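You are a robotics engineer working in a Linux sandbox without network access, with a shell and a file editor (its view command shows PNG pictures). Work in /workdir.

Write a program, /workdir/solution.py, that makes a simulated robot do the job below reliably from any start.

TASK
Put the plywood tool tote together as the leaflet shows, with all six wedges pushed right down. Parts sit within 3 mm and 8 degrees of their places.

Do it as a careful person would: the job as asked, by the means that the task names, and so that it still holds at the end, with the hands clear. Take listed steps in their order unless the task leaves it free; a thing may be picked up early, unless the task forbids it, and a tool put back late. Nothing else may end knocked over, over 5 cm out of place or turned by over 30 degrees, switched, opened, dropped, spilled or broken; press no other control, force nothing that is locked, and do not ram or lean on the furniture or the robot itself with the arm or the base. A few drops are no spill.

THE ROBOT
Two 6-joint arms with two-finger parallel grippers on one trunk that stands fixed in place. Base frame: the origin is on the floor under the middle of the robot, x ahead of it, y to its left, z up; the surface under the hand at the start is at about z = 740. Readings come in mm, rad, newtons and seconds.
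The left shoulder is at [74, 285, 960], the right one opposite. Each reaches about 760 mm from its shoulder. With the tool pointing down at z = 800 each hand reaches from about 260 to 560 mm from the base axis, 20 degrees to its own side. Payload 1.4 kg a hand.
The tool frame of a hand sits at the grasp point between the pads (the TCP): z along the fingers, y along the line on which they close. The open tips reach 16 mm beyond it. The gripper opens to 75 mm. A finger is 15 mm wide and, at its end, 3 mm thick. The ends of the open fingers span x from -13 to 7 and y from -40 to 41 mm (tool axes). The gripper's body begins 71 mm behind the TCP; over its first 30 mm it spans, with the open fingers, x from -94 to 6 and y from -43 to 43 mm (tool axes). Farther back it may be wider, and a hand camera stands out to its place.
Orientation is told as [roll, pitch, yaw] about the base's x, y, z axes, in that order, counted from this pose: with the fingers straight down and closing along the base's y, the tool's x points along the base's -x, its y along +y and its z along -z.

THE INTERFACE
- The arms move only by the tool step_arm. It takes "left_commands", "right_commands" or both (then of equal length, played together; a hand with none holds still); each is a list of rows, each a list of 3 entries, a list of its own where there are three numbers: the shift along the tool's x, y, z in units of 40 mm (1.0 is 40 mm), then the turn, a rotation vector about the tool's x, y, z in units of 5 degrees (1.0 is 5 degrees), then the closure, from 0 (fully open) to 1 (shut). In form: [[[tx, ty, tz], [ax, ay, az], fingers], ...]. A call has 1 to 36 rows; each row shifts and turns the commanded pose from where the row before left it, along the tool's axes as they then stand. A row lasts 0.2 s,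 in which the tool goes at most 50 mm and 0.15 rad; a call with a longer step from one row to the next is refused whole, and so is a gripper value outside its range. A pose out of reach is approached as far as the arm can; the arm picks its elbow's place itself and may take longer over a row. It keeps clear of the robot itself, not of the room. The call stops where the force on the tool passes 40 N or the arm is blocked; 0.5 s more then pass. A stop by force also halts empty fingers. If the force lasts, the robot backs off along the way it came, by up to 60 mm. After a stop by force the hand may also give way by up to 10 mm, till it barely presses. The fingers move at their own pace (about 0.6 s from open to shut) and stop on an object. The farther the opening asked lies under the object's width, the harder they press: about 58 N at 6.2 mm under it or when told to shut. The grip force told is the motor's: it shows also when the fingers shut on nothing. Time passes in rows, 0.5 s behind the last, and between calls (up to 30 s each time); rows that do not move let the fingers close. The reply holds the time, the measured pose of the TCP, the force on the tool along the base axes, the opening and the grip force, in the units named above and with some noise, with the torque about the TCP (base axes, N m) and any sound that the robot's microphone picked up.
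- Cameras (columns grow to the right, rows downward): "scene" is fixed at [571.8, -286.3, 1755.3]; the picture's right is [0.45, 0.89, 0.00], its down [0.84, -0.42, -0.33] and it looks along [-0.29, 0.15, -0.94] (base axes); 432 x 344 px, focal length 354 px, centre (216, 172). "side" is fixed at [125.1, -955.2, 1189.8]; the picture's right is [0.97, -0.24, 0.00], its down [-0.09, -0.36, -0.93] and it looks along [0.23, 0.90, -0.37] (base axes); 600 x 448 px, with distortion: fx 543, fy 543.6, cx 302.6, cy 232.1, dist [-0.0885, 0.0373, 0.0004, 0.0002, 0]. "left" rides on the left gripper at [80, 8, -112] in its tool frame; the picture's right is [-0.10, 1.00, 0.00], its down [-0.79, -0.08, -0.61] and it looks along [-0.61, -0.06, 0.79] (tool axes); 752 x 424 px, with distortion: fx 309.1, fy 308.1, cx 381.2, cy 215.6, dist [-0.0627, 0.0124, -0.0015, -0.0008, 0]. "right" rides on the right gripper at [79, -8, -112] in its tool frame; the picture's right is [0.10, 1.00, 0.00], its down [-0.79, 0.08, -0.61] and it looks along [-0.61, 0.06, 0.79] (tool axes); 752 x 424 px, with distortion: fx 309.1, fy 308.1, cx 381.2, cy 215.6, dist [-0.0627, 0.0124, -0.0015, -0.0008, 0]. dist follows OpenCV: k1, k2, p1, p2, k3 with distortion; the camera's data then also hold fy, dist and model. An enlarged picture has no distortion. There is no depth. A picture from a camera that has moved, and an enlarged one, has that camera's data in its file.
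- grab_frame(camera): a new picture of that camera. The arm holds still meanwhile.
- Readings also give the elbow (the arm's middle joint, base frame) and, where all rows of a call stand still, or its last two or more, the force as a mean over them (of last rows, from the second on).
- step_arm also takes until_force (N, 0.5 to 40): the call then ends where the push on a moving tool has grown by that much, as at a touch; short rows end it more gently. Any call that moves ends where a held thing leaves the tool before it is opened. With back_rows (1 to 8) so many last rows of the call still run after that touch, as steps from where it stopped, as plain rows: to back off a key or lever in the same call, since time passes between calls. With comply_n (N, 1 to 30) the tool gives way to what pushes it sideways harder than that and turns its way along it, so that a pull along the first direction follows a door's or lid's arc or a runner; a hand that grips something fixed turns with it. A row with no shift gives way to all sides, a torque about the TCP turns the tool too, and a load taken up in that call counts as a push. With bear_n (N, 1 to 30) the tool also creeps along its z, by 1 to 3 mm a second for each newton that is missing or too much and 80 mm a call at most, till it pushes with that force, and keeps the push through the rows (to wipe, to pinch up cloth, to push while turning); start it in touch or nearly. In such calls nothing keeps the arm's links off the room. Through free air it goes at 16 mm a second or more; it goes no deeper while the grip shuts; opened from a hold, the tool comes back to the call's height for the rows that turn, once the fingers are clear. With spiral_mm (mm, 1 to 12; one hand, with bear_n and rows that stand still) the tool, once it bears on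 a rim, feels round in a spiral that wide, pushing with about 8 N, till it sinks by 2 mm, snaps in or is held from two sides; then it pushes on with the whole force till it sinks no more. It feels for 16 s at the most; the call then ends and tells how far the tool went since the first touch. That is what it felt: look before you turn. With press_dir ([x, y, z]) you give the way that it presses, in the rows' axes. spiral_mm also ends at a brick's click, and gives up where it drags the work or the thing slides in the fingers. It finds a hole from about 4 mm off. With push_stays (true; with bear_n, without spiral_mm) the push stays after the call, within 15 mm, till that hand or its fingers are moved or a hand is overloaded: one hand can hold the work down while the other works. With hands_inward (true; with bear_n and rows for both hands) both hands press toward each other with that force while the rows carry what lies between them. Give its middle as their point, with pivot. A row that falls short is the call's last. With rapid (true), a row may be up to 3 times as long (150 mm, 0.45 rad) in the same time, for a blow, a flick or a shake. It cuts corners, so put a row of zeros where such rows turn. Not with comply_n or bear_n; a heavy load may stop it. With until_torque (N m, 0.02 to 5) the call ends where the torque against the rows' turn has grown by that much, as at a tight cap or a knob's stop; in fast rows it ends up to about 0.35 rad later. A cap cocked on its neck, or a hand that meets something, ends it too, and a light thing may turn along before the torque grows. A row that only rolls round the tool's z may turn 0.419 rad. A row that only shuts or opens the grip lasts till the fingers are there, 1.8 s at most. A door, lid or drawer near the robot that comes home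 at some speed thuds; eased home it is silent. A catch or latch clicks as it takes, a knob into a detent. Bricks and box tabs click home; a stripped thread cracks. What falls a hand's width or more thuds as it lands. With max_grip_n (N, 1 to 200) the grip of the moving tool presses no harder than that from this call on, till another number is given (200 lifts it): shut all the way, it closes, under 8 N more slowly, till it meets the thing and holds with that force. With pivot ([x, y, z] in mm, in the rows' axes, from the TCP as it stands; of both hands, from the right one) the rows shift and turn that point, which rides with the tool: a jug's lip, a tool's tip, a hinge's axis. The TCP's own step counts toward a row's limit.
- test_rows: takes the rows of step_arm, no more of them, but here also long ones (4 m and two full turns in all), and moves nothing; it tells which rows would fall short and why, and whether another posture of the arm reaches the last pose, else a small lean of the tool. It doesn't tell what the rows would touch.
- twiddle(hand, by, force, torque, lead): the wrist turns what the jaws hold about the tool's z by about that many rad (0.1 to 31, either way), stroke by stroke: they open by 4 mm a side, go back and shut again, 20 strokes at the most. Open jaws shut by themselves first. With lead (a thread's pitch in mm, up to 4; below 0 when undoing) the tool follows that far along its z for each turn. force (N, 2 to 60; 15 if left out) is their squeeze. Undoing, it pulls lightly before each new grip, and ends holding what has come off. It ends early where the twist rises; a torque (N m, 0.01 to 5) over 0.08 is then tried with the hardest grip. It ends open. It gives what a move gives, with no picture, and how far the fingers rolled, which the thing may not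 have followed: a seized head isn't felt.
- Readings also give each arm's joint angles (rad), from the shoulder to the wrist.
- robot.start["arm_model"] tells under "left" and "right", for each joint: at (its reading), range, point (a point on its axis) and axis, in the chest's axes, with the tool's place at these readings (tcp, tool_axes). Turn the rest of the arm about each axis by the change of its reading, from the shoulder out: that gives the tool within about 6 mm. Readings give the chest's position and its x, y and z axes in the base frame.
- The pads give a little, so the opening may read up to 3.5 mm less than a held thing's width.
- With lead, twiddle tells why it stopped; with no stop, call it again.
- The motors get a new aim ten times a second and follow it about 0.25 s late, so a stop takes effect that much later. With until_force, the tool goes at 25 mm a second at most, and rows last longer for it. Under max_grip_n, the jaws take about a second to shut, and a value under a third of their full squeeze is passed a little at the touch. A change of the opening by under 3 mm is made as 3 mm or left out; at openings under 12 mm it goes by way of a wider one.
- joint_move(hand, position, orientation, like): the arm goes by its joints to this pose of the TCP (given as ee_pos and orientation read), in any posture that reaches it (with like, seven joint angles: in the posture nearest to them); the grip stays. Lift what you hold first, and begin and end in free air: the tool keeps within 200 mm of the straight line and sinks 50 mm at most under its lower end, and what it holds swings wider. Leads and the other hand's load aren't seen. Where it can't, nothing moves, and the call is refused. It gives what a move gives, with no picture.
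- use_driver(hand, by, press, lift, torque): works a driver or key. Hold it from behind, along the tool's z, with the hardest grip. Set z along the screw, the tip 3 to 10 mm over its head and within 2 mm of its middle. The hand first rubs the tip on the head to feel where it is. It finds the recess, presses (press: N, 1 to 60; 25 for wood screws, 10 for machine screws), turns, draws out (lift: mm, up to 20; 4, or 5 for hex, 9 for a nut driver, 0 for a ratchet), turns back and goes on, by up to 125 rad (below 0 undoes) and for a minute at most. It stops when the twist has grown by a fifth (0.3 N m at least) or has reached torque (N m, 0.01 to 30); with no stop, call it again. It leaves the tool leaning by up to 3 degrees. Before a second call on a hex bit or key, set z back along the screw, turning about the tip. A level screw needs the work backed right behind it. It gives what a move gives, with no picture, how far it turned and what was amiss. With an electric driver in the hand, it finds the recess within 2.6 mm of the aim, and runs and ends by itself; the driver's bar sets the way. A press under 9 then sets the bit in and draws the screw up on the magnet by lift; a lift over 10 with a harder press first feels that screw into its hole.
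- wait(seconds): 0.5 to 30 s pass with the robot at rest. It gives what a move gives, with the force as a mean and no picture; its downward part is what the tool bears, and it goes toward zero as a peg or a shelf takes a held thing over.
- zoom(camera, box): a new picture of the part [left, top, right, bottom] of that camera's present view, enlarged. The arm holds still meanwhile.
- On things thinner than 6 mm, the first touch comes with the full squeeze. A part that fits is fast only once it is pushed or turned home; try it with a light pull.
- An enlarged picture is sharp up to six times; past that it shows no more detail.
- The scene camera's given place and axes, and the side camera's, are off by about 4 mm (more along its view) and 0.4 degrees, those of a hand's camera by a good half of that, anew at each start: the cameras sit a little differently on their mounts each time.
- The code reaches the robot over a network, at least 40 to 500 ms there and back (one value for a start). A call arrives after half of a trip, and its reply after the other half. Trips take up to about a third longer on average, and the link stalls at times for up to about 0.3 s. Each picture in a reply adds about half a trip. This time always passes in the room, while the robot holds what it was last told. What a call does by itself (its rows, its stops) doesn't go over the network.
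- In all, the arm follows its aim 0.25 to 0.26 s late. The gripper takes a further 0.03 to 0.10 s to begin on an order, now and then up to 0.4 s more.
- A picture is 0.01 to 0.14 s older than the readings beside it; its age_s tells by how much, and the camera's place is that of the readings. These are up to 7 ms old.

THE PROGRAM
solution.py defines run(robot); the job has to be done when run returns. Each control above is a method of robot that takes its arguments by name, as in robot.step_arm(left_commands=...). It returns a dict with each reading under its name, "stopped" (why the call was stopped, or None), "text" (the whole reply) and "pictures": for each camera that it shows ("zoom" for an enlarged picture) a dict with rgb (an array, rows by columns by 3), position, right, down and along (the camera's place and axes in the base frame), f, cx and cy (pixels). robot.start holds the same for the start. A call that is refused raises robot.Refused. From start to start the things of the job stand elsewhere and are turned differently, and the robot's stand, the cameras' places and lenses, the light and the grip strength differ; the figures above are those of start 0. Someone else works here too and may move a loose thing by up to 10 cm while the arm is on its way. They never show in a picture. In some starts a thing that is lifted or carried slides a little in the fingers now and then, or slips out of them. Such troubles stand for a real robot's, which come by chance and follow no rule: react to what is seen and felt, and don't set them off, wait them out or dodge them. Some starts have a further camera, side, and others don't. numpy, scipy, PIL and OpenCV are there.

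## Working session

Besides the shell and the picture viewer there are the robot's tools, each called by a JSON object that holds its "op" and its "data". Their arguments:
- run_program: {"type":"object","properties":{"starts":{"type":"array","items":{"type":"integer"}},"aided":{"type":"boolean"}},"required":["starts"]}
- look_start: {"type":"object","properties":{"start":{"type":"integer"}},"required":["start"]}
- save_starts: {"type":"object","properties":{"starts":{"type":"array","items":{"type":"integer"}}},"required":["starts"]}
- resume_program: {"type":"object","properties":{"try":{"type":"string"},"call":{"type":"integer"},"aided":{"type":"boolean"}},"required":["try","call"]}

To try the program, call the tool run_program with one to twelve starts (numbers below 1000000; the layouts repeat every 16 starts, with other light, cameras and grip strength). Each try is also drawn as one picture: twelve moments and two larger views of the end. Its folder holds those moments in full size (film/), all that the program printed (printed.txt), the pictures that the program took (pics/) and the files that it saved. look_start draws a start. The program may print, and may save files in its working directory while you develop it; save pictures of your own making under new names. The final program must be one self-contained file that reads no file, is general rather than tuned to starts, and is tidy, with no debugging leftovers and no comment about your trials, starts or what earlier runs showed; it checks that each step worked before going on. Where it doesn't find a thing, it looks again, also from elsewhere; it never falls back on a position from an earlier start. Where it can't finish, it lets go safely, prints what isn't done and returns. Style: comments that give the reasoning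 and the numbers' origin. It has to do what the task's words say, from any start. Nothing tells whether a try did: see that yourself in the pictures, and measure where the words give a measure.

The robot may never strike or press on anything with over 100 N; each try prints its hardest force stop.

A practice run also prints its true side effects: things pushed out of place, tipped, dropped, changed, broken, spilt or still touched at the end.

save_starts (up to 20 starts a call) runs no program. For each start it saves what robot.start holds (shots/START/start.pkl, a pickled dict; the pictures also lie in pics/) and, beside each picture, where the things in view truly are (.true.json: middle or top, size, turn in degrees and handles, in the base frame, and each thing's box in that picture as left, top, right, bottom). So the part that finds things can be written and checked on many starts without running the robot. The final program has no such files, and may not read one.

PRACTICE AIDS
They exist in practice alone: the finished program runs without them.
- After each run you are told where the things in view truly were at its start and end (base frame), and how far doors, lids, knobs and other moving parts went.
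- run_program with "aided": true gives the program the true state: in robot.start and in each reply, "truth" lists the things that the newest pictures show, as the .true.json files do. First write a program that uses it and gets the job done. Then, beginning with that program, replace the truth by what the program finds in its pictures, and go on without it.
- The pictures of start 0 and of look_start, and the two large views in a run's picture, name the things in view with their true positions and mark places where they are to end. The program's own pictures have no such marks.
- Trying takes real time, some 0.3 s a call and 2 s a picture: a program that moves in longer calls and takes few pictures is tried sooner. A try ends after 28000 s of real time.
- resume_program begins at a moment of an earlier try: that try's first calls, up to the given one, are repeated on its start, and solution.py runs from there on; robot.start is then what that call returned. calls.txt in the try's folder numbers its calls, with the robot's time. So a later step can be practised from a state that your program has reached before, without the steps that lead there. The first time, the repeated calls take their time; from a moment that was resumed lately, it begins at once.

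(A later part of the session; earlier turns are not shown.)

```bash
cd /workdir && cat src/e_arm.py
```

```text
# ---------------------------------------------------------------------------
# The robot's own shape, in tool axes, measured in pictures of it
# ---------------------------------------------------------------------------

FINGERTIP = 16.0        # beyond the TCP
# Sections of a finger: z, x of the flat side, x of the web's edge, inner and outer y.
FINGER_CUTS = np.array([(16, 5.1, -6.6, 0, 3.1), (-11, 5.5, -30.9, 1, 7.9), (-50, 6.4, -62.6, 3, 23.2)])


def finger_shape(sign):
    rings = [box(web, flat, sign * inner, sign * outer, z, z) for z, flat, web, inner, outer in FINGER_CUTS]
    base = box(-96, 7, sign * 3, sign * 24, -66, -50)
    shape = Shape([np.vstack(rings[:2]), np.vstack(rings[1:]), base], 3, least=4)
    # Only the long edges near the tip are sharp enough to be fitted.
    e = shape.edge
    shape.edge = e[(np.abs(e[:, 5]) > 0.3) & (e[:, 2] > np.where(e[:, 0] > 0, -50, -30))]
    return shape


def finger_points():
    """Points on both faces of the finger on the +y side, 8 mm apart at most so that no ply slips between."""
    back = np.array([-16, -9, -2, 4, 11, 20, 30, 41, 48, 53, 63])
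    webs = np.array([-7, -13, -19, -25, -32, -40, -50, -63, -78, -96, -96])
    points = []
    for z, web in zip(-back, webs):
        flat, inner, outer = (np.interp(-z, -FINGER_CUTS[:, 0], FINGER_CUTS[:, i]) for i in (1, 3, 4))
        points += [(x, y, z) for x in np.linspace(web, flat, int((flat - web) / 8) + 2) for y in (inner, outer)]
    return np.array(points)


FINGERS = [finger_shape(1), finger_shape(-1)]
FINGER_POINTS = finger_points()
PALM = Shape([box(-96, 8, -45, 45, -88, -63), box(-73, -15, -27, 27, -195, -88)])
STALK = Shape([box(-15, 72, -10, 10, -126, -116), box(71, 102, -19, 19, -137, -105)])
# Rails, motor, stalk and camera as balls: x, y, z, radius.
PALM_BALLS = np.array([(x, y, -76, 13) for x in np.linspace(-85, -4, 6) for y in np.linspace(-33, 33, 5)] +
                      [(-44, 0, z, 31) for z in (-105, -130, -155, -180)] + [(-84, 0, -95, 16)] +
                      [(x, 0, -121, 11) for x in (-5, 15, 35, 55)] + [(87, y, -121, 18) for y in (-8, 8)])


def hand_balls(opening, count):
    """Centres (count, m, 3) and radii (m) of a hand's balls in tool axes; the fingers' are points."""
    finger = FINGER_POINTS + np.broadcast_to(opening, count)[:, None, None] * Y / 2
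    centres = np.concatenate([finger, finger * (1, -1, 1), np.tile(PALM_BALLS[:, :3], (count, 1, 1))], 1)
    return centres, np.r_[np.zeros(2 * len(FINGER_POINTS)), PALM_BALLS[:, 3]]


# Upper arm, forearm and wrist, each with x along it from its first joint and y along that joint's axis.
LINKS = [Shape([box(-45, 305, -42, 42, -38, 38)]), Shape([box(0, 285, -38, 38, -35, 50)]),
         Shape([box(0, 107, -34, 34, -30, 97)])]
# The beam that carries the arms, with their two mounts and the post of the head.
TRUNK = Shape([box(-80, 165, -432, 432, -165, -110), box(-80, -10, -35, 35, -110, 600),
               box(10, 115, 245, 355, -110, 0), box(10, 115, -355, -245, -110, 0)])


# ---------------------------------------------------------------------------
# An arm: where its hand truly is, and how it is moved
# ---------------------------------------------------------------------------

STIFFNESS = np.array([80, 80, 80, 10, 10, 10.0])        # N m/rad, from pressing on the table
# Shaking the aim by a little more than each joint's friction lag keeps the joints
# from sticking. The signs make neighbouring joints cancel at the TCP.
SHAKE = np.array([0.55, 1.5, -1.0, 1.2, -1.2, 1.1]) * DEG
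LEAD = np.array([0.1, 0.2, 0.3, 0.1, 0.1, 0.1]) * DEG       # what a shaken joint still trails by as it goes
SHIFT_TURN = np.r_[1, 1, 1, DEG, DEG, DEG]
# The error between read and true pose: usual value and spread of each group of six
# numbers, from fitting the hand cameras' poses in many postures.
ERRORS = np.array([
    (np.r_[0, 0, 0, 0, -0.8, 0] * SHIFT_TURN, np.r_[5, 4, 2.5, 0.3, 0.4, 0.4] * SHIFT_TURN),    # the arm's foot
    (np.zeros(6), np.r_[0.5, 0.6, 0.8, 1.3, 2, 2.7] * DEG),                                     # joint zeros
    (np.r_[0.15, 0.04, 0.03, 0.4, 0.6, 0.35] * DEG, np.r_[0.1, 0.02, 0.02, 0.15, 0.25, 0.2] * DEG),     # give per N m
    (np.r_[0.14, 0, 0, 0.06, 0.04, 0.04] * DEG, np.r_[0.06, 0.01, 0.01, 0.03, 0.04, 0.04] * DEG),       # play
    (np.zeros(6), np.r_[0.7, 0.7, 1, 0.25, 0.25, 0.25] * SHIFT_TURN),                           # the hand on the wrist
    (np.zeros(6), np.r_[0.6, 0.6, 0.6, 0.13, 0.13, 0.13] * SHIFT_TURN)])                        # the rest, near here
HERE = slice(30, 36)


def holding_torques(q):
    """What the motors need to carry the arm (N m); the masses are estimates."""
    T, points, axes = forward(q, np.zeros(3))
    places = np.stack([points[..., 1:3, :].mean(-2), points[..., 2:4, :].mean(-2), points[..., 4, :],
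                       T[..., :3, :] @ (-44, 0, -105, 1)], -2)
    masses = np.array([1.2, 1.0, 0.5, 0.9]) * (np.array([1, 2, 3, 5]) >= np.arange(6)[:, None])
    moments = masses @ places - masses.sum(1)[:, None] * points
    return 9.81e-3 * (cross(moments, Z) * axes).sum(-1)


def link_frames(q, foot):
    """Frames of the three LINKS: (..., 3, 4, 4)."""
    _, points, axes = forward(q, foot)
    x = points[..., 2:5, :] - points[..., 1:4, :]
    x /= norm(x, axis=-1, keepdims=True)
    y = axes[..., 1:4, :]
    T = np.zeros(x.shape[:-1] + (4, 4))
    T[..., :3, :] = np.stack([x, y, cross(x, y), points[..., 1:4, :]], -1)
    T[..., 3, 3] = 1
    return T


def camera_pose(data):
    u, _, v = np.linalg.svd(np.array([data["right"], data["down"], data["along"]]).T)
    return pose(data["position"], u @ v)


def eased(count):
    """count steps from 0 to 1 that begin and end at half pace."""
    pace = np.ones(count)
    pace[[0, -1]] = 0.5
    return np.cumsum(pace) / pace.sum()


class Arm:
    def __init__(self, robot, side):
        start = robot.start
        self.robot, self.side, self.other = robot, side, None
        self.sign = 1 if side == "left" else -1
        self.foot = np.array(start["chest position"]) + np.array(start["arm_model"][side]["point"][0]) * (1, 1, 0)
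        self.error, self.doubt = ERRORS[:, 0].flatten(), np.diag(ERRORS[:, 1].flatten() ** 2)
        self.hand = Body(side + " hand", PALM, margin=2)
        self.camera = Body(side, None, inv(self.read_pose(start)) @ camera_pose(start["pictures"][side]), self.hand)
        self.fingers = [Body("finger", shape, parent=self.hand, margin=1) for shape in FINGERS]
        self.stalk = Body("stalk", STALK, parent=self.hand, margin=3)
        self.links = [Body("link", shape, margin=8) for shape in LINKS]
        self.bodies = [self.hand, self.stalk] + self.fingers + self.links
        self.q = self.aim = inverse(self.read_pose(start), self.foot)
        self.bias = np.zeros(6)     # what the aim has to lie beyond the angles wanted
        self.push = np.zeros(6)     # and what it lies farther still, to press on something
        self.opening, self.held, self.grasp = 75.0, None, None
        self.lie = None             # the held part's pose in the hand when that was last surely known
        self.has_slid = False       # it has left that pose, and only the hand's own camera has seen where to
        self.goal, self.tries = None, 0     # the seat that the held part is meant for, and how often that was tried
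        self.way_out = None         # in a tight place, the pose to which the hand can go straight back
        self.failures = []          # poses at which a move has failed
        self.busy = False           # holding something down, or about to set a part in
        self.note(start)
        # The open fingers, always in view, show how the camera sits on the hand.
        fingers = [Body("finger", finger.shape, finger.T) for finger in self.fingers]
        fit = Fit([Picture(start["pictures"][side], self.camera)], fingers, fingers, {self.camera: loose(2.3, 0.23)})
        if not fit.agrees(fingers, 60, 0.6):
            fit.undo()

    def read_pose(self, reply):
        R = Rotation.from_euler("xyz", reply[self.side + "_orientation"]).as_matrix()
        return pose(reply[self.side + "_ee_pos"], R @ TOOL_DOWN)

    def note(self, reply):
        """Takes in new readings. What pictures told about the error just here fades with the way gone."""
        q = inverse(self.read_pose(reply), self.foot)
        gone = np.abs(q - self.q).max()
        if gone > 0.15 * DEG:
            kept = 0.85 * np.exp(-gone / (25 * DEG))
            self.error[HERE] *= kept
            self.doubt[HERE] *= kept
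            self.doubt[:, HERE] *= kept
            self.doubt[HERE, HERE] += (1 - kept ** 2) * np.diag(ERRORS[5, 1] ** 2)
        self.q, self.gap, self.joints = q, reply[self.side + "_finger_gap"], list(reply[self.side + "_joint angles"])
        for finger, sign in zip(self.fingers, (1, -1)):
            finger.local = pose(Y * sign * self.gap / 2)
        self.show(q, self.aim - q)
        if self.held and self.held.shape is BAR:
            self.follow_roll()

    def holds_by_edges(self):
        return self.held.shape is BAR and self.grasp["width"] > 21

    def follow_roll(self):
        """A bar that is held by two opposite edges may roll onto a pair of faces at any time; the gap tells which."""
        if 12 < self.gap < self.grasp["width"] - 2:
            self.grasp["width"], axis = (20, Y) if self.gap > 17.5 else (16, Z)
            closing = self.lie[1, :3]
            turn = pose(R=rot(X * np.arcsin(cross(closing, axis * np.sign(closing @ axis))[0])))
            self.grasp["T"], self.lie = turn @ self.grasp["T"], self.lie @ inv(turn)
            if self.held:
                self.held.local = self.lie

    def show(self, q, strain=0):
        """Puts the arm's bodies where they are at these readings."""
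        self.hand.T = self.true_pose(q, strain)
        for link, T in zip(self.links, link_frames(q + self.error[6:12], self.foot)):
            link.T = T

    def _model(self, q, strain):
        base, zeros, give, play, wrist, here = self.error.reshape(6, 6)
        torque = STIFFNESS * strain + holding_torques(q)
        slack = np.tanh(torque / (STIFFNESS * 0.25 * DEG))      # play is taken up within a quarter degree of strain
        q = q + zeros - give * torque - play * slack
        T = twisted(np.eye(4), base, self.foot) @ forward(q, self.foot)[0] @ pose(wrist[:3], rot(wrist[3:]))
        T[..., :3, :3] = rot(here[3:]) @ T[..., :3, :3]
        T[..., :3, 3] += here[:3]
        return T, q, torque, slack

    def true_pose(self, q, strain=0):
        return self._model(q, strain)[0]

    def _slopes(self):
        """How the hand's twist depends on the error's numbers."""
        T, q, torque, slack = self._model(self.q, self.aim - self.q)
        J = jacobian(q, self.foot)
        return np.hstack([loose(1, 1 / DEG, None, self.foot - T[:3, 3]), J, -J * torque, -J * slack,
                          loose(1, 1 / DEG, T), np.eye(6)])

    def looseness(self):
        H = self._slopes()
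        return np.linalg.cholesky(H @ self.doubt @ H.T)

    def learn(self, basis, z, spread):
        """A Kalman step: a fit has found the hand at basis @ z from where it was thought to be."""
        gain = self.doubt @ self._slopes().T @ inv(basis).T
        self.error = self.error + gain @ z
        self.doubt = self.doubt - gain @ (np.eye(6) - spread) @ gain.T
        self.show(self.q, self.aim - self.q)

    def reach(self, T, rounds=1, nearest=False):
        """The readings at which the hand truly is at the poses T."""
        q = inverse(T, self.foot, True) - self.error[6:12]
        for left in range(rounds)[::-1]:
            q = inverse(T @ inv(self.true_pose(q, self.bias)) @ forward(q, self.foot)[0], self.foot, nearest or left)
        return q

    def angles(self, T):
        """The readings for one pose; where a joint is at its end, 5 mm and 3 degrees off it will do."""
        q = np.clip(self.reach(T, 3, True), LOWEST - DEG, HIGHEST + DEG)
        miss = difference(self.true_pose(q, self.bias), T)
        if norm(miss[:3]) > 5 or norm(miss[3:]) > 3 * DEG:
            raise Trouble(f"the {self.side} hand can't reach {T[:3, 3].round()}")
        return q

    def run(self, path):
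        """Plays aims, one a row. Returns why it was stopped, or None."""
        poses = [forward(self.aim, self.foot)[0]]
        for a, b in zip([self.aim] + list(path), path):
            step = difference(forward(b, self.foot)[0], poses[-1])
            count = int(max(norm(step[:3]) / 45, norm(step[3:]) / 0.135)) + 1     # a tenth under a row's limits
            poses += list(forward(a + np.outer(np.arange(1, count + 1) / count, b - a), self.foot)[0])
        steps = [inv(a) @ b for a, b in zip(poses, poses[1:])]
        rows = [[(s[:3, 3] / 40).tolist(), (rotvec(s) / (5 * DEG)).tolist(), 1 - self.opening / 75] for s in steps]
        for first in range(0, len(rows), 36):
            reply = self.robot.step_arm(**{self.side + "_commands": rows[first:first + 36]})
            self.aim = inverse(poses[min(first + 36, len(rows))], self.foot)
            self.note(reply)
            self.other.note(reply)
            if reply["stopped"] or "out of reach" in reply["text"]:
                self.reset_aim()
                return reply["stopped"] or f"the {self.side} hand has fallen short of its aim"
        return None

    def reset_aim(self):
        """After a stop or a row that fell short the aim is unknown; a move by the joints to where
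        the hand is sets it anew."""
        self.aim, self.bias, self.push = self.q, np.zeros(6), np.zeros(6)
        T = forward(self.q, self.foot)[0]
        orientation = Rotation.from_matrix(T[:3, :3] @ TOOL_DOWN).as_euler("xyz")
        try:
            self.note(self.robot.joint_move(hand=self.side, position=T[:3, 3].tolist(),
                                            orientation=orientation.tolist(), like=self.joints))
        except self.robot.Refused:
            pass

    def follow(self, corners, room):
        """Moves by the joints through the corners. The arm trails by over a row and so cuts
        them; that is why it goes more slowly where room(angles) is scarce."""
        # The robot keeps off its body with the fingers as a call finds them.
        if not self.held and self.gap > self.opening + 5:
            self.run([self.aim])
        if self.is_astray():
            self.reset_aim()
        corners = np.array([self.q] + list(corners))
        fine = np.vstack([corners[:1]] + [np.linspace(a, b, 9)[1:] for a, b in zip(corners, corners[1:])])
        poses = forward(fine, self.foot)[0]
        steps = np.array([difference(b, a) for a, b in zip(poses, poses[1:])])
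        rows = np.maximum(norm(steps[:, :3], axis=1) / 40, norm(steps[:, 3:], axis=1) / 0.125)
        rows = np.r_[0, np.cumsum(rows / np.clip(room((fine[1:] + fine[:-1]) / 2) / 30, 0.3, 1))]
        self.bias = self.bias * np.exp(-rows[-1] / 15)
        at = eased(int(rows[-1]) + 2) * rows[-1]
        path = np.stack([np.interp(at, rows, column) for column in fine.T], 1)
        stopped = self.run([q + self.allowance(q) for q in path])
        if stopped or not self.is_astray():
            return stopped
        self.reset_aim()
        miss = difference(poses[-1], forward(self.q, self.foot)[0])
        if norm(miss[:3]) > 25 or norm(miss[3:]) > 8 * DEG:
            return f"the {self.side} hand hasn't got to its aim"
        return self.run([path[-1] + self.allowance(path[-1])])

    def is_astray(self):
        """In free air friction holds a joint back by under 2 degrees. A row that the robot bends round
        its own body is not always reported, but all later rows then start from another pose."""
        return np.abs(self.aim - self.q - self.allowance(self.q)).max() > 2.2 * DEG

    def allowance(self, q):
        """What the aim has to lie beyond the angles q for the soft joints to get there with their load."""
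        if not self.held:
            return self.bias
        lever = forward(q, self.foot)[0][:3, :3] @ apply(self.held.local, self.held.shape.middle)
        return self.bias + self.yielding(q, WEIGHTS[self.held.shape] * Z, lever)

    def yielding(self, q, force, lever):
        """How far the joints give under a force that acts at lever from the TCP."""
        return jacobian(q, self.foot).T @ np.r_[force, cross(lever, force)] / 1000 / STIFFNESS

    def line(self, T, pace=20.0, shake=0.0, calm=0, force=np.zeros(3), point=None):
        """Moves straight to the true pose T at pace mm a row, shaking the aim by a share of SHAKE;
        calm more rows let the shaking die down there. It then presses at the point with force (N)."""
        start = self.hand.T
        way = difference(T, start)
        count = int(max(norm(way[:3]), 300 * norm(way[3:])) / pace) + 1
        path = [self.angles(twisted(start, way * share)) for share in eased(count)]
        path = np.array(path + path[-1:] * (calm + bool(shake)))
        push = self.yielding(path[-1], force, FINGERTIP * T[:3, 2] if point is None else point - T[:3, 3])
        J = jacobian(path[-1], self.foot)
        # The soft wrist needs an aim far beyond the touch; at 120 mm or 20 degrees the robot calls it blocked.
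        push /= max(1, norm(J[:3] @ push) / 85, norm(J[3:] @ push) / (14 * DEG))
        swings = np.r_[np.full(count, shake), np.linspace(shake, 0.2 * shake, calm), [0] * bool(shake)]
        swings *= (-1) ** np.arange(len(path))
        rising = np.minimum(np.arange(1, len(path) + 1) / min(max(count, 4), len(path)), 1)
        pushes, self.push = self.push + np.outer(rising, push - self.push), push
        lead = np.outer(np.arange(len(path)) < count, LEAD * np.tanh((path[-1] - self.q) / (0.4 * DEG)))
        return self.run(path + self.allowance(path[-1]) + np.outer(swings, SHAKE) + lead + pushes)

    def stir(self, axis, radius):
        """Takes the aim twice round a circle about the axis, as one feels for an opening."""
        rows = np.arange(1, 21)
        size = np.minimum(np.minimum(rows, rows[-1] - rows) / 3, 1)
        spoke = radius * unit(cross(axis, X + Z))       # neither an upright nor a level axis lies along this
        circle = [np.r_[rot(axis * row * np.pi / 4) @ spoke, 0, 0, 0] for row in rows]
        swings = np.linalg.solve(jacobian(self.q, self.foot), np.transpose(circle)).T + np.outer((-1) ** rows, SHAKE)
        return self.run(self.aim + size[:, None] * swings)

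    def settle(self, T, miss, tries=3):
        """Comes to rest at T, again and again till miss() is under 1."""
        for _ in range(tries):
            stopped = self.line(T, 10, 1.0, 6)
            if stopped:
                return stopped
            if miss() < 1:
                break
            if norm(self.hand.T[:3, 3] - T[:3, 3]) > 12:        # twice what friction and load explain
                return "the hand has met something"
            # What is left is part load and part chance, so only a share of it goes into the bias.
            self.bias = np.clip(self.bias + 0.7 * (self.angles(T) - self.q), -1.5 * DEG, 1.5 * DEG)
        return None

    def relax(self):
        """Takes the strain out, so that nothing springs when the fingers open."""
        self.push = np.zeros(6)
        return self.run([(self.aim + self.q) / 2, self.q + self.allowance(self.q)])

    def set_opening(self, opening):
        self.opening = opening
        return self.run([self.aim])

    def has_hold(self):
        return -3.8 < self.gap - self.grasp["width"] < 2        # the pads give by up to 3.5 mm

    def balls(self, q, opening, load=True):
        """The arm at angles q (n, 6) as balls: centres (n, m, 3) and radii (m)."""
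        T, q = self._model(np.atleast_2d(q), 0)[:2]
        local, radii = hand_balls(opening, len(q))
        if load and self.held:
            outline = apply(self.held.local, self.held.shape.outline)
            local = np.concatenate([local, np.tile(outline, (len(q), 1, 1))], 1)
            radii = np.r_[radii, np.zeros(len(outline))]
        _, joints, axes = forward(q, self.foot + self.error[:3])
        along = np.linspace(0.2, 1, 5)[:, None]
        links = [joints[:, None, 1] + (0.5 + along / 2) * (joints[:, None, 2] - joints[:, None, 1]),
                 joints[:, None, 2] + along * (joints[:, None, 3] - joints[:, None, 2]),
                 joints[:, None, 4] + 62 * axes[:, None, 4]]
        return np.concatenate([carried(T, local)] + links, 1), np.r_[radii, np.full(11, 45.0)]
```

```bash
cd /workdir && cat src/i_plan.py
```

```text
# ---------------------------------------------------------------------------
# Choosing a hand and a grasp
# ---------------------------------------------------------------------------

# T is the hand in the part's frame and width the part's between the pads; come and span are the same
# before the fingers shut. They come and go wider than the part by gape. Depth is the way from where
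# the fingertips first pass the part.
GRASP = np.dtype([("T", float, (4, 4)), ("width", float), ("come", float, (4, 4)), ("span", float),
                  ("gape", float), ("depth", float), ("cost", float)])


def pinches(shape, tips, axis, width, leans, cost, down=-Z, gape=16.0):
    """Grasps that close along axis with the fingertips at one of the tips, turned about that axis
    by leans (degrees) from the direction down. Those are left out where the part is in the hand's way."""
    grasps = []
    for tip, lean, y in itertools.product(np.array(tips, float), leans, (axis, -axis)):
        z = rot(axis * lean * DEG) @ down
        backs = np.arange(160.0)
        depth = backs[shape.distance(tip - np.outer(backs, z)) < 5].max()
        T = pose(tip - FINGERTIP * z, np.c_[cross(y, z), y, z])
        grasps.append((T, width, T, width, gape, depth, cost(tip, lean)))
    grasps = np.array(grasps, GRASP)
    centres, radii = hand_balls(width + 2.0, len(grasps))
    room = shape.distance(carried(grasps["T"], centres).reshape(-1, 3)).reshape(len(grasps), -1) - 1.2 * radii
    return grasps[room.min(1) > 0.5]


def bar_grasps(axis, width, down, depth, rolls):
    """Far out the hand can only point outward, so it may come rolled round the bar. The shutting
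    pads roll the bar flat, unless they come within some 13 degrees of its diagonal."""
    flat = pinches(BAR, [x * X + depth * down for x in (-124, 124)], axis, width, range(-60, 61, 10),
                   lambda tip, lean: abs(lean) / 100 + 0.2 - depth / 30, down)
    grasps, rolls = np.tile(flat, len(rolls)), np.repeat(rolls, len(flat)) * DEG
    grasps["come"][:, :3] = Rotation.from_rotvec(np.outer(rolls, X)).as_matrix() @ grasps["T"][:, :3]
    grasps["span"] = width * np.cos(rolls) + (36 - width) * np.abs(np.sin(rolls))
    grasps["cost"] += 2 * np.abs(rolls)
    return grasps


def edge_grasps(shape, xs, z, axis, width, gape):
    return np.concatenate([pinches(shape, [(x, 2 * s, z) for x in xs], axis, width, range(-50, 51, 10),
                                   lambda tip, lean: abs(lean) / 60 + abs(tip[0]) / 150 + 3 / gape, s * Y, gape)
                           for s in (1, -1)])


def face_grasps(shape):
    """Pinches of a panel's two faces from any side, 10 to 40 mm in from its edge."""
    grid = np.array([(x, 0, z) for x in np.arange(-100, 101, 20) for z in np.arange(13, 150, 28)], float)
    grasps = pinches(shape, grid[shape.distance(grid) < -4], Y, 9, range(0, 360, 30),
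                     lambda tip, lean: 0.5 + norm(tip - shape.middle) / 50)
    return grasps[(grasps["depth"] > 15) & (grasps["depth"] < 45)]


def backed(hands, way):
    """Hand poses drawn back along the fingers."""
    hands = hands.copy()
    hands[..., :3, 3] -= np.asarray(way)[..., None] * hands[..., :3, 2]
    return hands


def upright(tip, lean):
    return tip[2] / 60 + abs(tip[0]) / 60 + abs(lean) / 100


# The fingertips touch first, so they are put near the line of the push that seats the part.
GRASPS = {
    FLOOR: pinches(FLOOR, [(x, y, 24) for x in (-131, 131) for y in (-TENON_Y, TENON_Y)], Y, 26, range(-60, 61, 10),
                   lambda tip, lean: abs(lean) / 100),
    END: pinches(END, [(0, 0, z) for z in (70, 85, 100)], Y, 9, range(-50, 51, 10), upright),
    # Far out the hand has to lean out of a side's plane; it then holds the tooth between the two upper slots.
    SIDE: np.concatenate([
        pinches(SIDE, [(x, 0, z) for x in (-60, 0, 60) for z in (22, 32)], Y, 9, range(-60, 61, 10), upright),
        pinches(SIDE, [(0, 0, 39)], X, 56.6, range(-55, 56, 5), lambda tip, lean: 1.2 + abs(lean) / 50, gape=5.5)]),
    DIVIDER: pinches(DIVIDER, [(0, 0, 22), (0, 0, 32)], Y, 9, range(-60, 61, 10), upright),
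    BAR: np.concatenate([bar_grasps(Y, 20, -Z, 6, [0, -13, 13, -26, 26]), bar_grasps(Y, 20, -Z, 1, [0]),
                         bar_grasps(Z, 16, Y, 6, [-22, -30, -38]), bar_grasps(Z, 16, -Y, 6, [22, 30, 38])]),
    WEDGE: np.concatenate(
        [pinches(WEDGE, [(x, 0, z) for x in (-3, 0, 3) for z in (10, 16)], Y, 16, range(-100, 101, 5),
                 lambda tip, lean: tip[2] / 30 + abs(tip[0]) / 10),
         pinches(WEDGE, [(0, y, z) for y in (-3, 0, 3) for z in (10, 16)], X, 12, range(-130, 131, 5),
                 lambda tip, lean: tip[2] / 30 + abs(tip[1]) / 10)] +
        # One that lies close to something may have to be taken by either end of its head.
        [pinches(WEDGE, [(0, 0, 3), (0, 0, 23)], axis, width, [s * a for s in (1, -1) for a in range(70, 131, 10)],
                 lambda tip, lean: 1.2) for axis, width in ((Y, 16), (X, 12))])}
# A fallen part is taken wherever it can be, and then passed to the other hand. If it lies flat that is by its
# edges, 2.5 mm over the table; where it is too wide for that, a finger goes into a slot or a mortise.
SPARE_GRASPS = {
    END: np.concatenate([face_grasps(END), edge_grasps(END, (-30, 30), 11.6, Z, 23.2, 8),
                         edge_grasps(END, (-70.25, 70.25), 80, X, 19.5, 5.5)]),
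    SIDE: np.concatenate([face_grasps(SIDE), edge_grasps(SIDE, (-75, -55, 0, 55, 75), 27, Z, 54, 16),
                          edge_grasps(SIDE, [0], 43, X, 56.6, 5.5),
                          edge_grasps(SIDE, (-115.25, 115.25), 11, X, 11.5, 5.5)]),
    DIVIDER: np.concatenate([face_grasps(DIVIDER), edge_grasps(DIVIDER, (-40, 40), 27, Z, 54, 16),
                             edge_grasps(DIVIDER, (-66.25, 66.25), 11, X, 11.5, 5.5)]),
    BAR: np.concatenate([edge_grasps(BAR, (-80, 0, 80), 0, Z, 16, 16),
                         pinches(BAR, [(x, 0, -4) for x in (-80, 0, 80)], Y, 20, range(-50, 51, 10),
                                 lambda tip, lean: abs(lean) / 60)])}
HOVER = 35.0    # how far from the part they wait for the first look

# For each kind of seat: the part's points that have to meet their openings, the mm left to go
# at each such meeting, and the newtons that push it home, try after try.
JOINTS = {"end": ([(-TENON_Y, 0, 30), (TENON_Y, 0, 30)], [38], (5, 7, 8)),
          "wedge": ([(0, 0, -SHANK)], [SHANK], (12, 18, 26)),
          "side": ([(-END_X, 0, 0), (END_X, 0, 0)], [54, 27], (4, 8, 14)),
          "divider": ([(-SIDE_Y, 0, 0), (SIDE_Y, 0, 0)], [54, 27], (4, 8, 14)),
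          "bar": ([(138, 0, 0)], [247, 38], (0, 0, 0, 0, 0)),
          "block": ([(0, 0, -SHANK)], [SHANK], (2, 5)),
          "holder": ([(-30, 0, 0), (30, 0, 0)], [16], (2, 5)),
          "rest": ([(-70, 0, 0), (70, 0, 0)], [0], (1.5,)),
          "table": ([(0, 0, 0)], [0], (1.5,))}
# A part may go in askew, which gains the arm 4 mm of reach a degree, and be let go before it
# binds. The height that it turns about; then degrees of tilt and of yaw, and the mm left to go.
WEDGE_ASKEW = (-5, [(tilt, yaw, min(abs(tilt) + 1.3 * abs(yaw), 14) * (abs(tilt) > 3 or yaw != 0))
                    for tilt in (-3, 0, 3, 6, 9, 12) for yaw in (0, -4, 4, -8, 8)])
ASKEW = {"wedge": WEDGE_ASKEW, "block": WEDGE_ASKEW, "bar": (0, [(0, 0, 0), (2, 0, 0), (4, 0, 0)]),
         "rest": (0, [(0, 0, 0), (0, 0, 4)] + [(s * tilt, 0, tilt / 8) for tilt in (13, 26, 35) for s in (1, -1)])}
# What the ends sweep as they go on, with room for the hands, in the floor's frame.
BUILDING_ROOM = Shape([box(-182, 182, -96, 96, -100, 250)])


class Seat:
    """Where a part belongs on a body, and the straight way (in that body's axes) by which it gets there."""

    def __init__(self, kind, shape, on, local, way=-Z, left=0.0, cost=0.0):
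        self.kind, self.shape, self.on, self.local, self.way = kind, shape, on, local, way
        keys, self.gates, self.pushes = JOINTS[kind]
        self.keys = np.array(keys, float) * (np.sign(local[:3, 0] @ way) if kind == "bar" else 1)
        self.depth, self.left, self.cost = self.gates[0], left, cost
        self.part, self.tries = None, 0

    def is_done(self):
        """Whether the part is right in and, if it is the bar, hasn't slid by over 2 mm since."""
        return self.part is not None and self.part.home is not None and abs((self.part.home - self.local)[0, 3]) < 2.3

    def aside(self):
        """Where a part waits beside its way in: an end clear of the table, a wedge clear of the end."""
        outward = np.sign(self.local[0, 3]) * self.on.T[:3, 0]
        return 8.0 * Z * (self.kind == "end") + 6 * outward * (self.kind == "wedge")

    def facing(self, part):
        """The seat, straight, for the part the way round that it is."""
        return max(self.ways()[:2], key=lambda way: np.trace(way.at()[:3, :3].T @ part.T[:3, :3]))

    def direction(self):
        return self.on.T[:3, :3] @ self.way

    def at(self, short=0.0):
        return shifted(self.on.T @ self.local, -short * self.direction())

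    def ways(self):
        """The seat with the part either way round, straight first and then ever more askew."""
        height, options = ASKEW.get(self.kind, (0, [(0, 0, 0)]))
        outward = np.sign(self.on.T[0, 1]) * X      # turning about this swings the part's foot away from the robot
        ways = []
        for tilt, yaw, left in options:
            turn = (outward * tilt + Z * yaw) * DEG
            T = twisted(self.local, np.r_[0, 0, 0, turn], apply(self.local, height * Z))
            cost = self.cost + abs(tilt) / (5 if self.depth else 20) + abs(yaw) / 4 + 0.5 * bool(left)
            way = rot(turn) @ self.way if self.depth else self.way
            ways += [Seat(self.kind, self.shape, self.on, T @ half, way, left, cost) for half in (np.eye(4), HALF_TURN)]
        return sorted(ways, key=lambda way: way.cost)


class Planner(Survey):
    def strain(self, arm, hands, opening, bodies, allow):
        """How ill each hand pose suits the arm: near 0 with room all round, infinite where it doesn't fit.
        The margins that are asked for shrink as allow goes from 0 to 1."""
        cost = np.full(len(hands), np.inf)
        q = arm.reach(hands)
        left = spare(q) / DEG
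        able = left > 5 - 4 * allow
        if able.any():
            centres, radii = arm.balls(q[able], np.broadcast_to(opening, len(hands))[able], load=False)
            # The fingertips are placed by sight; farther from them, errors of angle add up.
            need = 1.2 + 0.06 * norm(centres - carried(hands[able], FINGERTIP * Z[None]), axis=2)
            room = (clearance(centres, radii, bodies) - np.minimum(need, 14)).min(1)
            cramped = np.where(room > -2.5 * allow, np.exp(-np.maximum(room, -3) / 4), np.inf)
            cost[able] = cramped + 1.5 * np.exp(-(left[able] - 5) / 10)
        return cost

    def rate(self, arm, stages, bodies, allow=0.0):
        """The worst strain over the stages, each hand poses and openings."""
        worst = np.zeros(len(stages[0][0]))
        for hands, opening in stages:
            k = np.isfinite(worst)
            if k.any():
                costs = self.strain(arm, hands[k], np.broadcast_to(opening, len(k))[k], bodies, allow)
                worst[k] = np.maximum(worst[k], costs)
        return worst

    def downward(self, count, lean):
        """Random hand poses at the origin, with the fingers within so many degrees of straight down."""
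        hands = np.tile(np.eye(4), (count, 1, 1))
        angles = self.random.uniform((-180, 180 - lean, -180), 180, (count, 3))
        hands[:, :3, :3] = Rotation.from_euler("ZYZ", angles, degrees=True).as_matrix()
        return hands

    def is_blind(self, arm, hands, point, bodies):
        """At which of the hand poses the bodies hide the point from the hand's camera."""
        return ~unhidden(point, (hands @ arm.camera.local)[:, :3, 3], bodies)

    def rate_taking(self, arm, part, grasps, allow=0.0):
        hands, wide = part.T @ grasps["come"], grasps["span"] + grasps["gape"]
        stages = [(backed(hands, share * (grasps["depth"] + HOVER)), wide) for share in (0, 1, 0.33, 0.67)]
        stages += [(shifted(hands, up * Z), grasps["width"]) for up in (15, 30)]
        bodies = self.obstacles(arm, [part], other=False)
        costs = self.rate(arm, stages, bodies, allow)
        if part.shape is WEDGE:     # it is small enough to be hidden altogether
            head = apply(part.T, 16 * Z) + 4 * Z
            costs += sum(2.5 * self.is_blind(arm, poses, head, bodies) for poses, _ in stages[:2])
        return costs

    def rate_seating(self, arm, part, way, grasps, allow=0.0):
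        hands = way.at(way.left) @ grasps["T"]
        stages = [(backed(hands, share * (grasps["depth"] + 15)), grasps["width"] + grasps["gape"])
                  for share in (0, 1, 0.5)]
        stages += [(way.at(short) @ grasps["T"], grasps["width"])
                   for short in np.linspace(way.left, way.depth + 15, 4)[1:]]
        bodies = self.obstacles(arm, [part], other=False)
        costs = self.rate(arm, stages, bodies, allow)
        if way.kind in ("wedge", "block"):
            # The camera should see the tip over its hole; within 20 degrees of the wedge's axis the head hides it.
            over = way.at(SHANK + 6)
            eyes = (grasps["T"] @ arm.camera.local)[:, :3, 3] + SHANK * Z
            costs += 1.5 * self.is_blind(arm, over @ grasps["T"], apply(over, -SHANK * Z), bodies)
            costs += 0.6 * (eyes[:, 2] > np.cos(20 * DEG) * norm(eyes, axis=1))
        if way.kind in ("end", "bar"):      # these go in from the side, where something may stand
            path = np.array([way.at(short) for short in np.arange(0, way.depth + 30, 8)])
            points = carried(path, part.shape.outline[::3])
            strangers = [body for body in bodies if not body.rides_on(way.on)]
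            costs += np.inf if clearance(points, np.zeros(points.shape[1]), strangers, table=False).min() < 0 else 0
        if way.kind == "end":       # held by its very top, it would tip under the push
            costs[grasps["T"][:, 2] @ (0, 0, FINGERTIP, 1) > 112] = np.inf
        if way.kind == "bar":       # it is pushed from its rear end, and in a grip in which it can't roll
            costs[(grasps["T"][:, 0, 3] * way.keys[0, 0] > 0) | (grasps["span"] > grasps["width"] + 3.5)] = np.inf
        return 1.5 * costs + way.cost

    def shunning(self, arm, hands):
        """A cost for hand poses within some 50 mm and 20 degrees of one at which a move has failed."""
        costs = np.zeros(len(hands))
        for T in arm.failures:
            squared_angle = 3 - (hands[:, :3, :3] * T[:3, :3]).sum((1, 2))
            distance = norm(hands[:, :3, 3] - T[:3, 3], axis=1)
            costs += 2.5 * np.exp(-(distance / 50) ** 2 - squared_angle / (20 * DEG) ** 2)
        return costs

    def plan(self, parts, seats, allow=0.0):
        """For each part and seat that one grip can join: cost, arm, grasp, and the way into the seat."""
< truncated lines 249-280 >
... WEDGE, self.bar, pose((s * HOLE_X, 0, 8))) for s in (1, -1)]]

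    def is_wedged(self, seat):
        """Whether a wedge holds the end of the tote that the seat is at."""
        return any(wedge.is_done() and wedge.local[0, 3] * seat.local[0, 3] > 0 for wedge in self.steps[1])

    def spare_parts(self, shape):
        return [part for part in self.of(shape) if not any(seat.part is part for step in self.steps for seat in step)]

    def open_seats(self):
        """What is left of the first step that isn't done."""
        for step in self.steps:
            todo = [seat for seat in step if not seat.is_done()]
            if len(todo) > (step[0].kind == "bar"):
                return todo
        return []

    def rest_seats(self):
        """Places to lay the bar down: on the table, or on its rest."""
        places = [Body("table", None, T) for T in self.clearings(BAR, LIES[BAR][:1])[:25]]
        seats = [Seat("rest", BAR, place, np.eye(4), cost=self.brink(place.T)) for place in places]
        return seats + [Seat("rest", BAR, self.rest, pose(27 * Z))]

    def table_seats(self, lies):
        return [Seat("table", WEDGE, Body("table"), T, cost=self.brink(T)) for T in self.clearings(WEDGE, lies)[:90]]

    def brink(self, T):
        """A cost for a place near the table's edge, over which a part that slips out might roll."""
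        return np.clip((90 - np.abs(T[:2, 3] - self.table_top).min()) / 40, 0, 2)

    def clearings(self, shape, lies):
        """Poses on the table that are well away from all else and from the tote to come."""
        low, high = self.table_top
        places = self.random.uniform((*low, -np.pi), (600, high[1], np.pi), (int(25 * shape.radius), 3))
        poses = np.array([pose((x, y, TABLE + height), rot(Z * yaw) @ R)
                          for (x, y, yaw), (R, height) in zip(places, itertools.cycle(lies))])
        points = carried(poses, shape.outline[::3])
        bodies = self.things + [self.trunk, Body("", BUILDING_ROOM, self.floor.T)]
        room = clearance(points, np.zeros(points.shape[1]), bodies, table=False).min(1)
        return poses[(room > 25) & ((points[..., :2] > low) & (points[..., :2] < high)).all((1, 2))]

    def places_to_lay(self, shape):
        """Lists of places where a part can be put down and taken anew, the safer ones first."""
        if shape is WEDGE:
            return [self.hole_seats(), self.table_seats(WEDGE_LIES[:1]), self.table_seats(WEDGE_LIES[1:])]
        if shape is BAR:
            return [self.rest_seats()]
        return [[Seat("holder", shape, holder, pose((along * (shape.high[0] - 48), y, 9)))      # still on both ribs
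                 for holder, y, along in itertools.product(self.of(HOLDER), HOLDER_SLOTS.values(), (0, -1, 1))
                 if not any(panel.parent is holder and abs(panel.local[1, 3] - y) < 20 for panel in self.things)]]

    def plan_among(self, things, *arguments):
        """The plans that there would be if these things stood on the bench."""
        now, self.things = self.things, things
        try:
            return self.plan(*arguments)
        finally:
            self.things = now

    def by_way_of(self, parts, stops, seats, allow, things):
        """The first of two moves that bring a part to one of the seats, with a change of grip at one of the stops."""
        moves, tried = [], set()
        for (part, stop), plan in sorted(self.plan(parts, stops, allow).items(), key=lambda item: item[1][0]):
            if stop not in tried and len(moves) < 4 and len(tried) < 30:
                tried.add(stop)
                others = [thing for thing in things if thing is not part]
                onward = self.plan_among(others, [Body(part.name, part.shape, stop.at())], seats, allow)
                moves += [(plan[0] + min(o[0] for o in onward.values()), (part, stop) + plan)] if onward else []
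        return min(moves, key=lambda move: move[0])[1] if moves else None

    def meeting(self, arm, part, lie, seats):
        """Where the arm, with the part at that pose in its hand, can pass it to the other hand in a grip
        that suits one of the seats: the arm's angles, the other's grasp and the seat. Or None."""
        other, grasps = arm.other, GRASPS[part.shape]
        seating = np.array([np.min([self.rate_seating(other, part, way, grasps) for way in seat.ways()], 0)
                            for seat in seats])
        able = np.isfinite(seating.min(0))
        grasps, seating = grasps[able], seating[:, able]

        def costs():
            hands, wide = arm.hand.T @ lie @ grasps["come"], grasps["span"] + grasps["gape"]
            stages = [(hands, wide), (backed(hands, grasps["depth"] + HOVER), wide), (shifted(hands, 30 * Z), wide)]
            rated = self.rate(other, stages, self.obstacles(other, [part], other=False))
            rated += seating.min(0) + grasps["cost"]
            giver = arm.bodies + [Body("", body.shape, shifted(body.T, -50 * arm.hand.T[:3, 2]))
                                  for body in (arm.hand, arm.stalk)]
            for (poses, _), least in zip(stages, (12, 25)):
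                k = np.isfinite(rated)
                if k.any():
                    room = clearance(*other.balls(other.reach(poses[k]), wide[k]), giver, 40, table=False).min(1)
                    rated[k] += np.where(room > least, np.exp((least - room) / 8), np.inf)
            return rated + self.shunning(other, hands)

        # Over the table, between the shoulders, and so high that the part clears the tote whichever way it hangs.
        near = self.table_top[0, 0]
        middles = self.random.uniform((near + 60, -100, TABLE + 280), (near + 220, 100, TABLE + 380), (3000, 3))
        poses = np.tile(np.eye(4), (len(middles), 1, 1))
        poses[:, :3, :3] = Rotation.from_quat(self.random.normal(size=(len(middles), 4))).as_matrix()
        poses[:, :3, 3] = middles - poses[:, :3, :3] @ part.shape.middle
        options = arm.reach(poses @ inv(lie))
        bodies = self.obstacles(arm, [part], other=False)
        q = self.best_of(arm, options[spare(options) > 15 * DEG], lambda qs: self.room(arm, qs, bodies) > 25,
                         lambda: costs().min(), 100) if able.any() else None
        if q is None:
            return None
        arm.show(q)
        k = costs().argmin()
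        arm.show(arm.q, arm.aim - arm.q)
        return q, grasps[k], seats[seating[:, k].argmin()]

    def passing_move(self, parts, seats, allow):
        """A move that takes a part only to pass it on; it has no way into the seat."""
        grasps = np.concatenate([GRASPS[parts[0].shape], SPARE_GRASPS[parts[0].shape]])
        for part, arm in itertools.product(parts, self.arms):
            costs = self.rate_taking(arm, part, grasps, allow) + self.shunning(arm, part.T @ grasps["come"])
            costs += grasps["cost"]
            for k in np.argsort(costs + self.random.uniform(0, 1, len(costs)))[:6]:     # the chance gives them variety
                meeting = costs[k] < np.inf and self.meeting(arm, part, inv(grasps["T"][k]), seats)
                if meeting:
                    return part, meeting[2], costs[k], arm, grasps[k], None
        return None

    def tidying_move(self, allow):
        """Loose wedges go into their block first: there they are out of the ends' way,
        can't be knocked over, and stand as the seats want them."""
        wedges = [w for w in self.spare_parts(WEDGE) if w.parent is not self.block and w is not self.waiting]
        holes = self.hole_seats()
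        plans = self.plan(wedges, holes, allow)
        if plans:
            key = min(plans, key=lambda k: plans[k][0])
            return key + plans[key]
        # One that lies badly is laid down at a better angle, from where it goes into a hole or at least onto its tip.
        return wedges and (self.by_way_of(wedges, self.table_seats(WEDGE_LIES), holes, allow, self.things) or
                           self.by_way_of(wedges, self.table_seats(WEDGE_LIES[1:]),
                                          self.table_seats(WEDGE_LIES[:1])[:30], allow, self.things))

    def floor_costs(self, poses):
        """How ill each pose of the floor suits the work. By the ratings of the seats, the hands do best where it lies
        square to the robot, near its middle and some 400 mm out; and the fingers need 18 mm beside a wedge."""
        x, y = poses[:, :2, 3].T
        costs = np.maximum((385 - x) / 25, (x - 430) / 70).clip(0) ** 2 + (y / 110) ** 2
        costs += (poses[:, 0, 0] / (6 * DEG)) ** 2
        for thing in self.things:
            if not any(thing.rides_on(body) for body in (self.floor, self.arms[0].hand, self.arms[1].hand)):
                points = carried(inv(poses) @ thing.T, thing.shape.outline[::2])
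                room = BUILDING_ROOM.distance(points.reshape(-1, 3)).reshape(len(poses), -1).min(1)
                costs += np.minimum((18 * (thing.shape is WEDGE) - room).clip(0) / 14, 3) ** 2
        return costs

    def sliding_move(self, gain):
        """Arm, handle, grasp and the floor's new pose, if sliding the tote lowers the floor's cost by gain.
        It is drawn by a tenon or a wedged end; an end without a wedge would stay behind if it were pulled."""
        now, tote = self.floor.T, self.group(self.floor)
        ways = self.random.uniform(-0.1, 1.1, (1500, 6)) * difference(flat_pose(400, 0, TABLE, np.pi / 2), now) * FLAT
        ways[:, :2] += self.random.normal(0, 15, (len(ways), 2))
        costs = self.floor_costs(np.array([twisted(now, way) for way in ways])) + (norm(ways[:, :3], axis=1) / 150) ** 2
        handles = [self.floor]
        for seat in self.steps[0]:
            if self.is_wedged(seat):
                handles += [seat.part] if seat.part else []
            elif seat.part:
                costs[ways[:, :3] @ seat.direction() > 1] = np.inf
        outline = np.vstack([apply(body.T, body.shape.outline[::2]) for body in tote])
        # Ever smaller gains are tried, as the best may be out of reach.
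        for k in np.argsort(costs)[[0, 3, 8, 20, 45, 90, 180, 360]]:
            if costs[k] > self.floor_costs(now[None])[0] - gain:
                break
            moves = np.array([twisted(now, ways[k] * share) for share in np.linspace(0, 1, 7)]) @ inv(now)
            others = self.obstacles(self.arms[0], tote, other=False)
            room = clearance(carried(moves, outline), np.zeros(len(outline)), others, table=False).min(1)
            best = self.best_handle(handles, moves[3::3], tote) if room.min() > min(room[0] - 1, 8) else (np.inf,)
            if best[0] < 5:
                say("SLIDE", ways[k][:2].round(), round(ways[k][5] / DEG), "cost", self.floor_costs(now[None]).round(1), costs[k].round(1), best[1].side, best[2].name, round(best[0], 1))
                return *best[1:], moves[-1] @ now
        return None

    def best_handle(self, handles, moves, drawn):
        """Cost, arm, handle and grasp with which the drawn things are best taken through the moves."""
        options = []
        for arm, part in itertools.product([arm for arm in self.arms if not arm.held], handles):
            grasps = np.concatenate([GRASPS[BAR], SPARE_GRASPS[BAR]]) if part is self.bar else GRASPS[part.shape].copy()
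            grasps["come"], grasps["span"] = grasps["T"], grasps["width"]       # a built-in part can't roll
            hands, wide = part.T @ grasps["T"], grasps["width"] + grasps["gape"]
            stages = [(backed(move @ hands, back), wide) for move in moves for back in (0, grasps["depth"] + 15)]
            rated = (self.rate_taking(arm, part, grasps, 0.3) + grasps["cost"] + self.shunning(arm, hands) +
                     self.rate(arm, stages, self.obstacles(arm, drawn, other=False), 0.3))
            options.append((rated.min(), arm, part, grasps[rated.argmin()]))
        return min(options, key=lambda option: option[0], default=(np.inf,))

    def clearing_move(self, allow):
        """The bar is moved while it can be reached, if the tote will hide it."""
        if any(seat.part for seat in self.steps[0]):
            return None
        later = [Body("", seat.shape, seat.local, seat.on) for step in self.steps[:4] for seat in step]
        later += [thing for thing in self.things if thing.shape not in (END, SIDE, DIVIDER)]
        if not self.plan_among(later, [self.bar], self.steps[4], allow):
            return self.by_way_of([self.bar], self.rest_seats(), self.steps[4], allow, later)
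        return None

    def fallen_panels(self):
        return [thing for thing in self.things if thing.shape in HOLDER_SLOTS and thing.parent is None]

    def building_move(self, allow):
        todo = self.open_seats()
        parts = self.spare_parts(todo[0].shape)
        # A fallen panel comes first, as it may lie on the tote or on other parts.
        parts = [part for part in parts if part in self.fallen_panels()] or parts
        plans = self.plan(parts, todo, allow)
        # A change of grip comes first if without it a seat would get no part, or a part that is needed no seat.
        bare = [seat for seat in todo if not any((part, seat) in plans for part in parts)]
        idle = [part for part in parts if not any((part, seat) in plans for seat in todo)]
        if not plans or (len(parts) == len(todo) and (bare or idle)):
            move, places = None, self.places_to_lay(todo[0].shape)
            for stops in places:
                move = move or self.by_way_of(idle or parts, stops, bare or todo, allow, self.things)
            if todo[0].shape is not WEDGE:      # a wedge is too small for two hands
                move = move or self.passing_move(idle or parts, bare or todo, allow)
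                lying = [part for part in parts if part.T[2, 2] < 0.7]
                move = move or (self.passing_move(lying, places[0], allow) if lying else None)
            self.waiting = move and move[0]
            if move or not plans:
                return move
        if len(parts) < len(todo):
            key = min(plans, key=lambda k: plans[k][0])
        else:
            # Of the best way to share the parts out, the hardest move comes first, while there is most room;
            # but each end gets a wedge before either gets its second.
            shares = min(itertools.permutations(parts, len(todo)),
                         key=lambda share: sum(plans.get(key, (20,))[0] for key in zip(share, todo)))
            key = max((key for key in zip(shares, todo) if key in plans),
                      key=lambda k: (k[1] in self.steps[1] and not self.is_wedged(k[1]), plans[k][0]))
        return key + plans[key]

    def first_move(self, *kinds):
        """Part, seat, cost, arm, grasp and way, or None. Narrower margins are taken only where
        the full ones give nothing."""
        return next(filter(None, (kind(allow) for kind, allow in itertools.product(kinds, (0.0, 0.6)))), None)
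```

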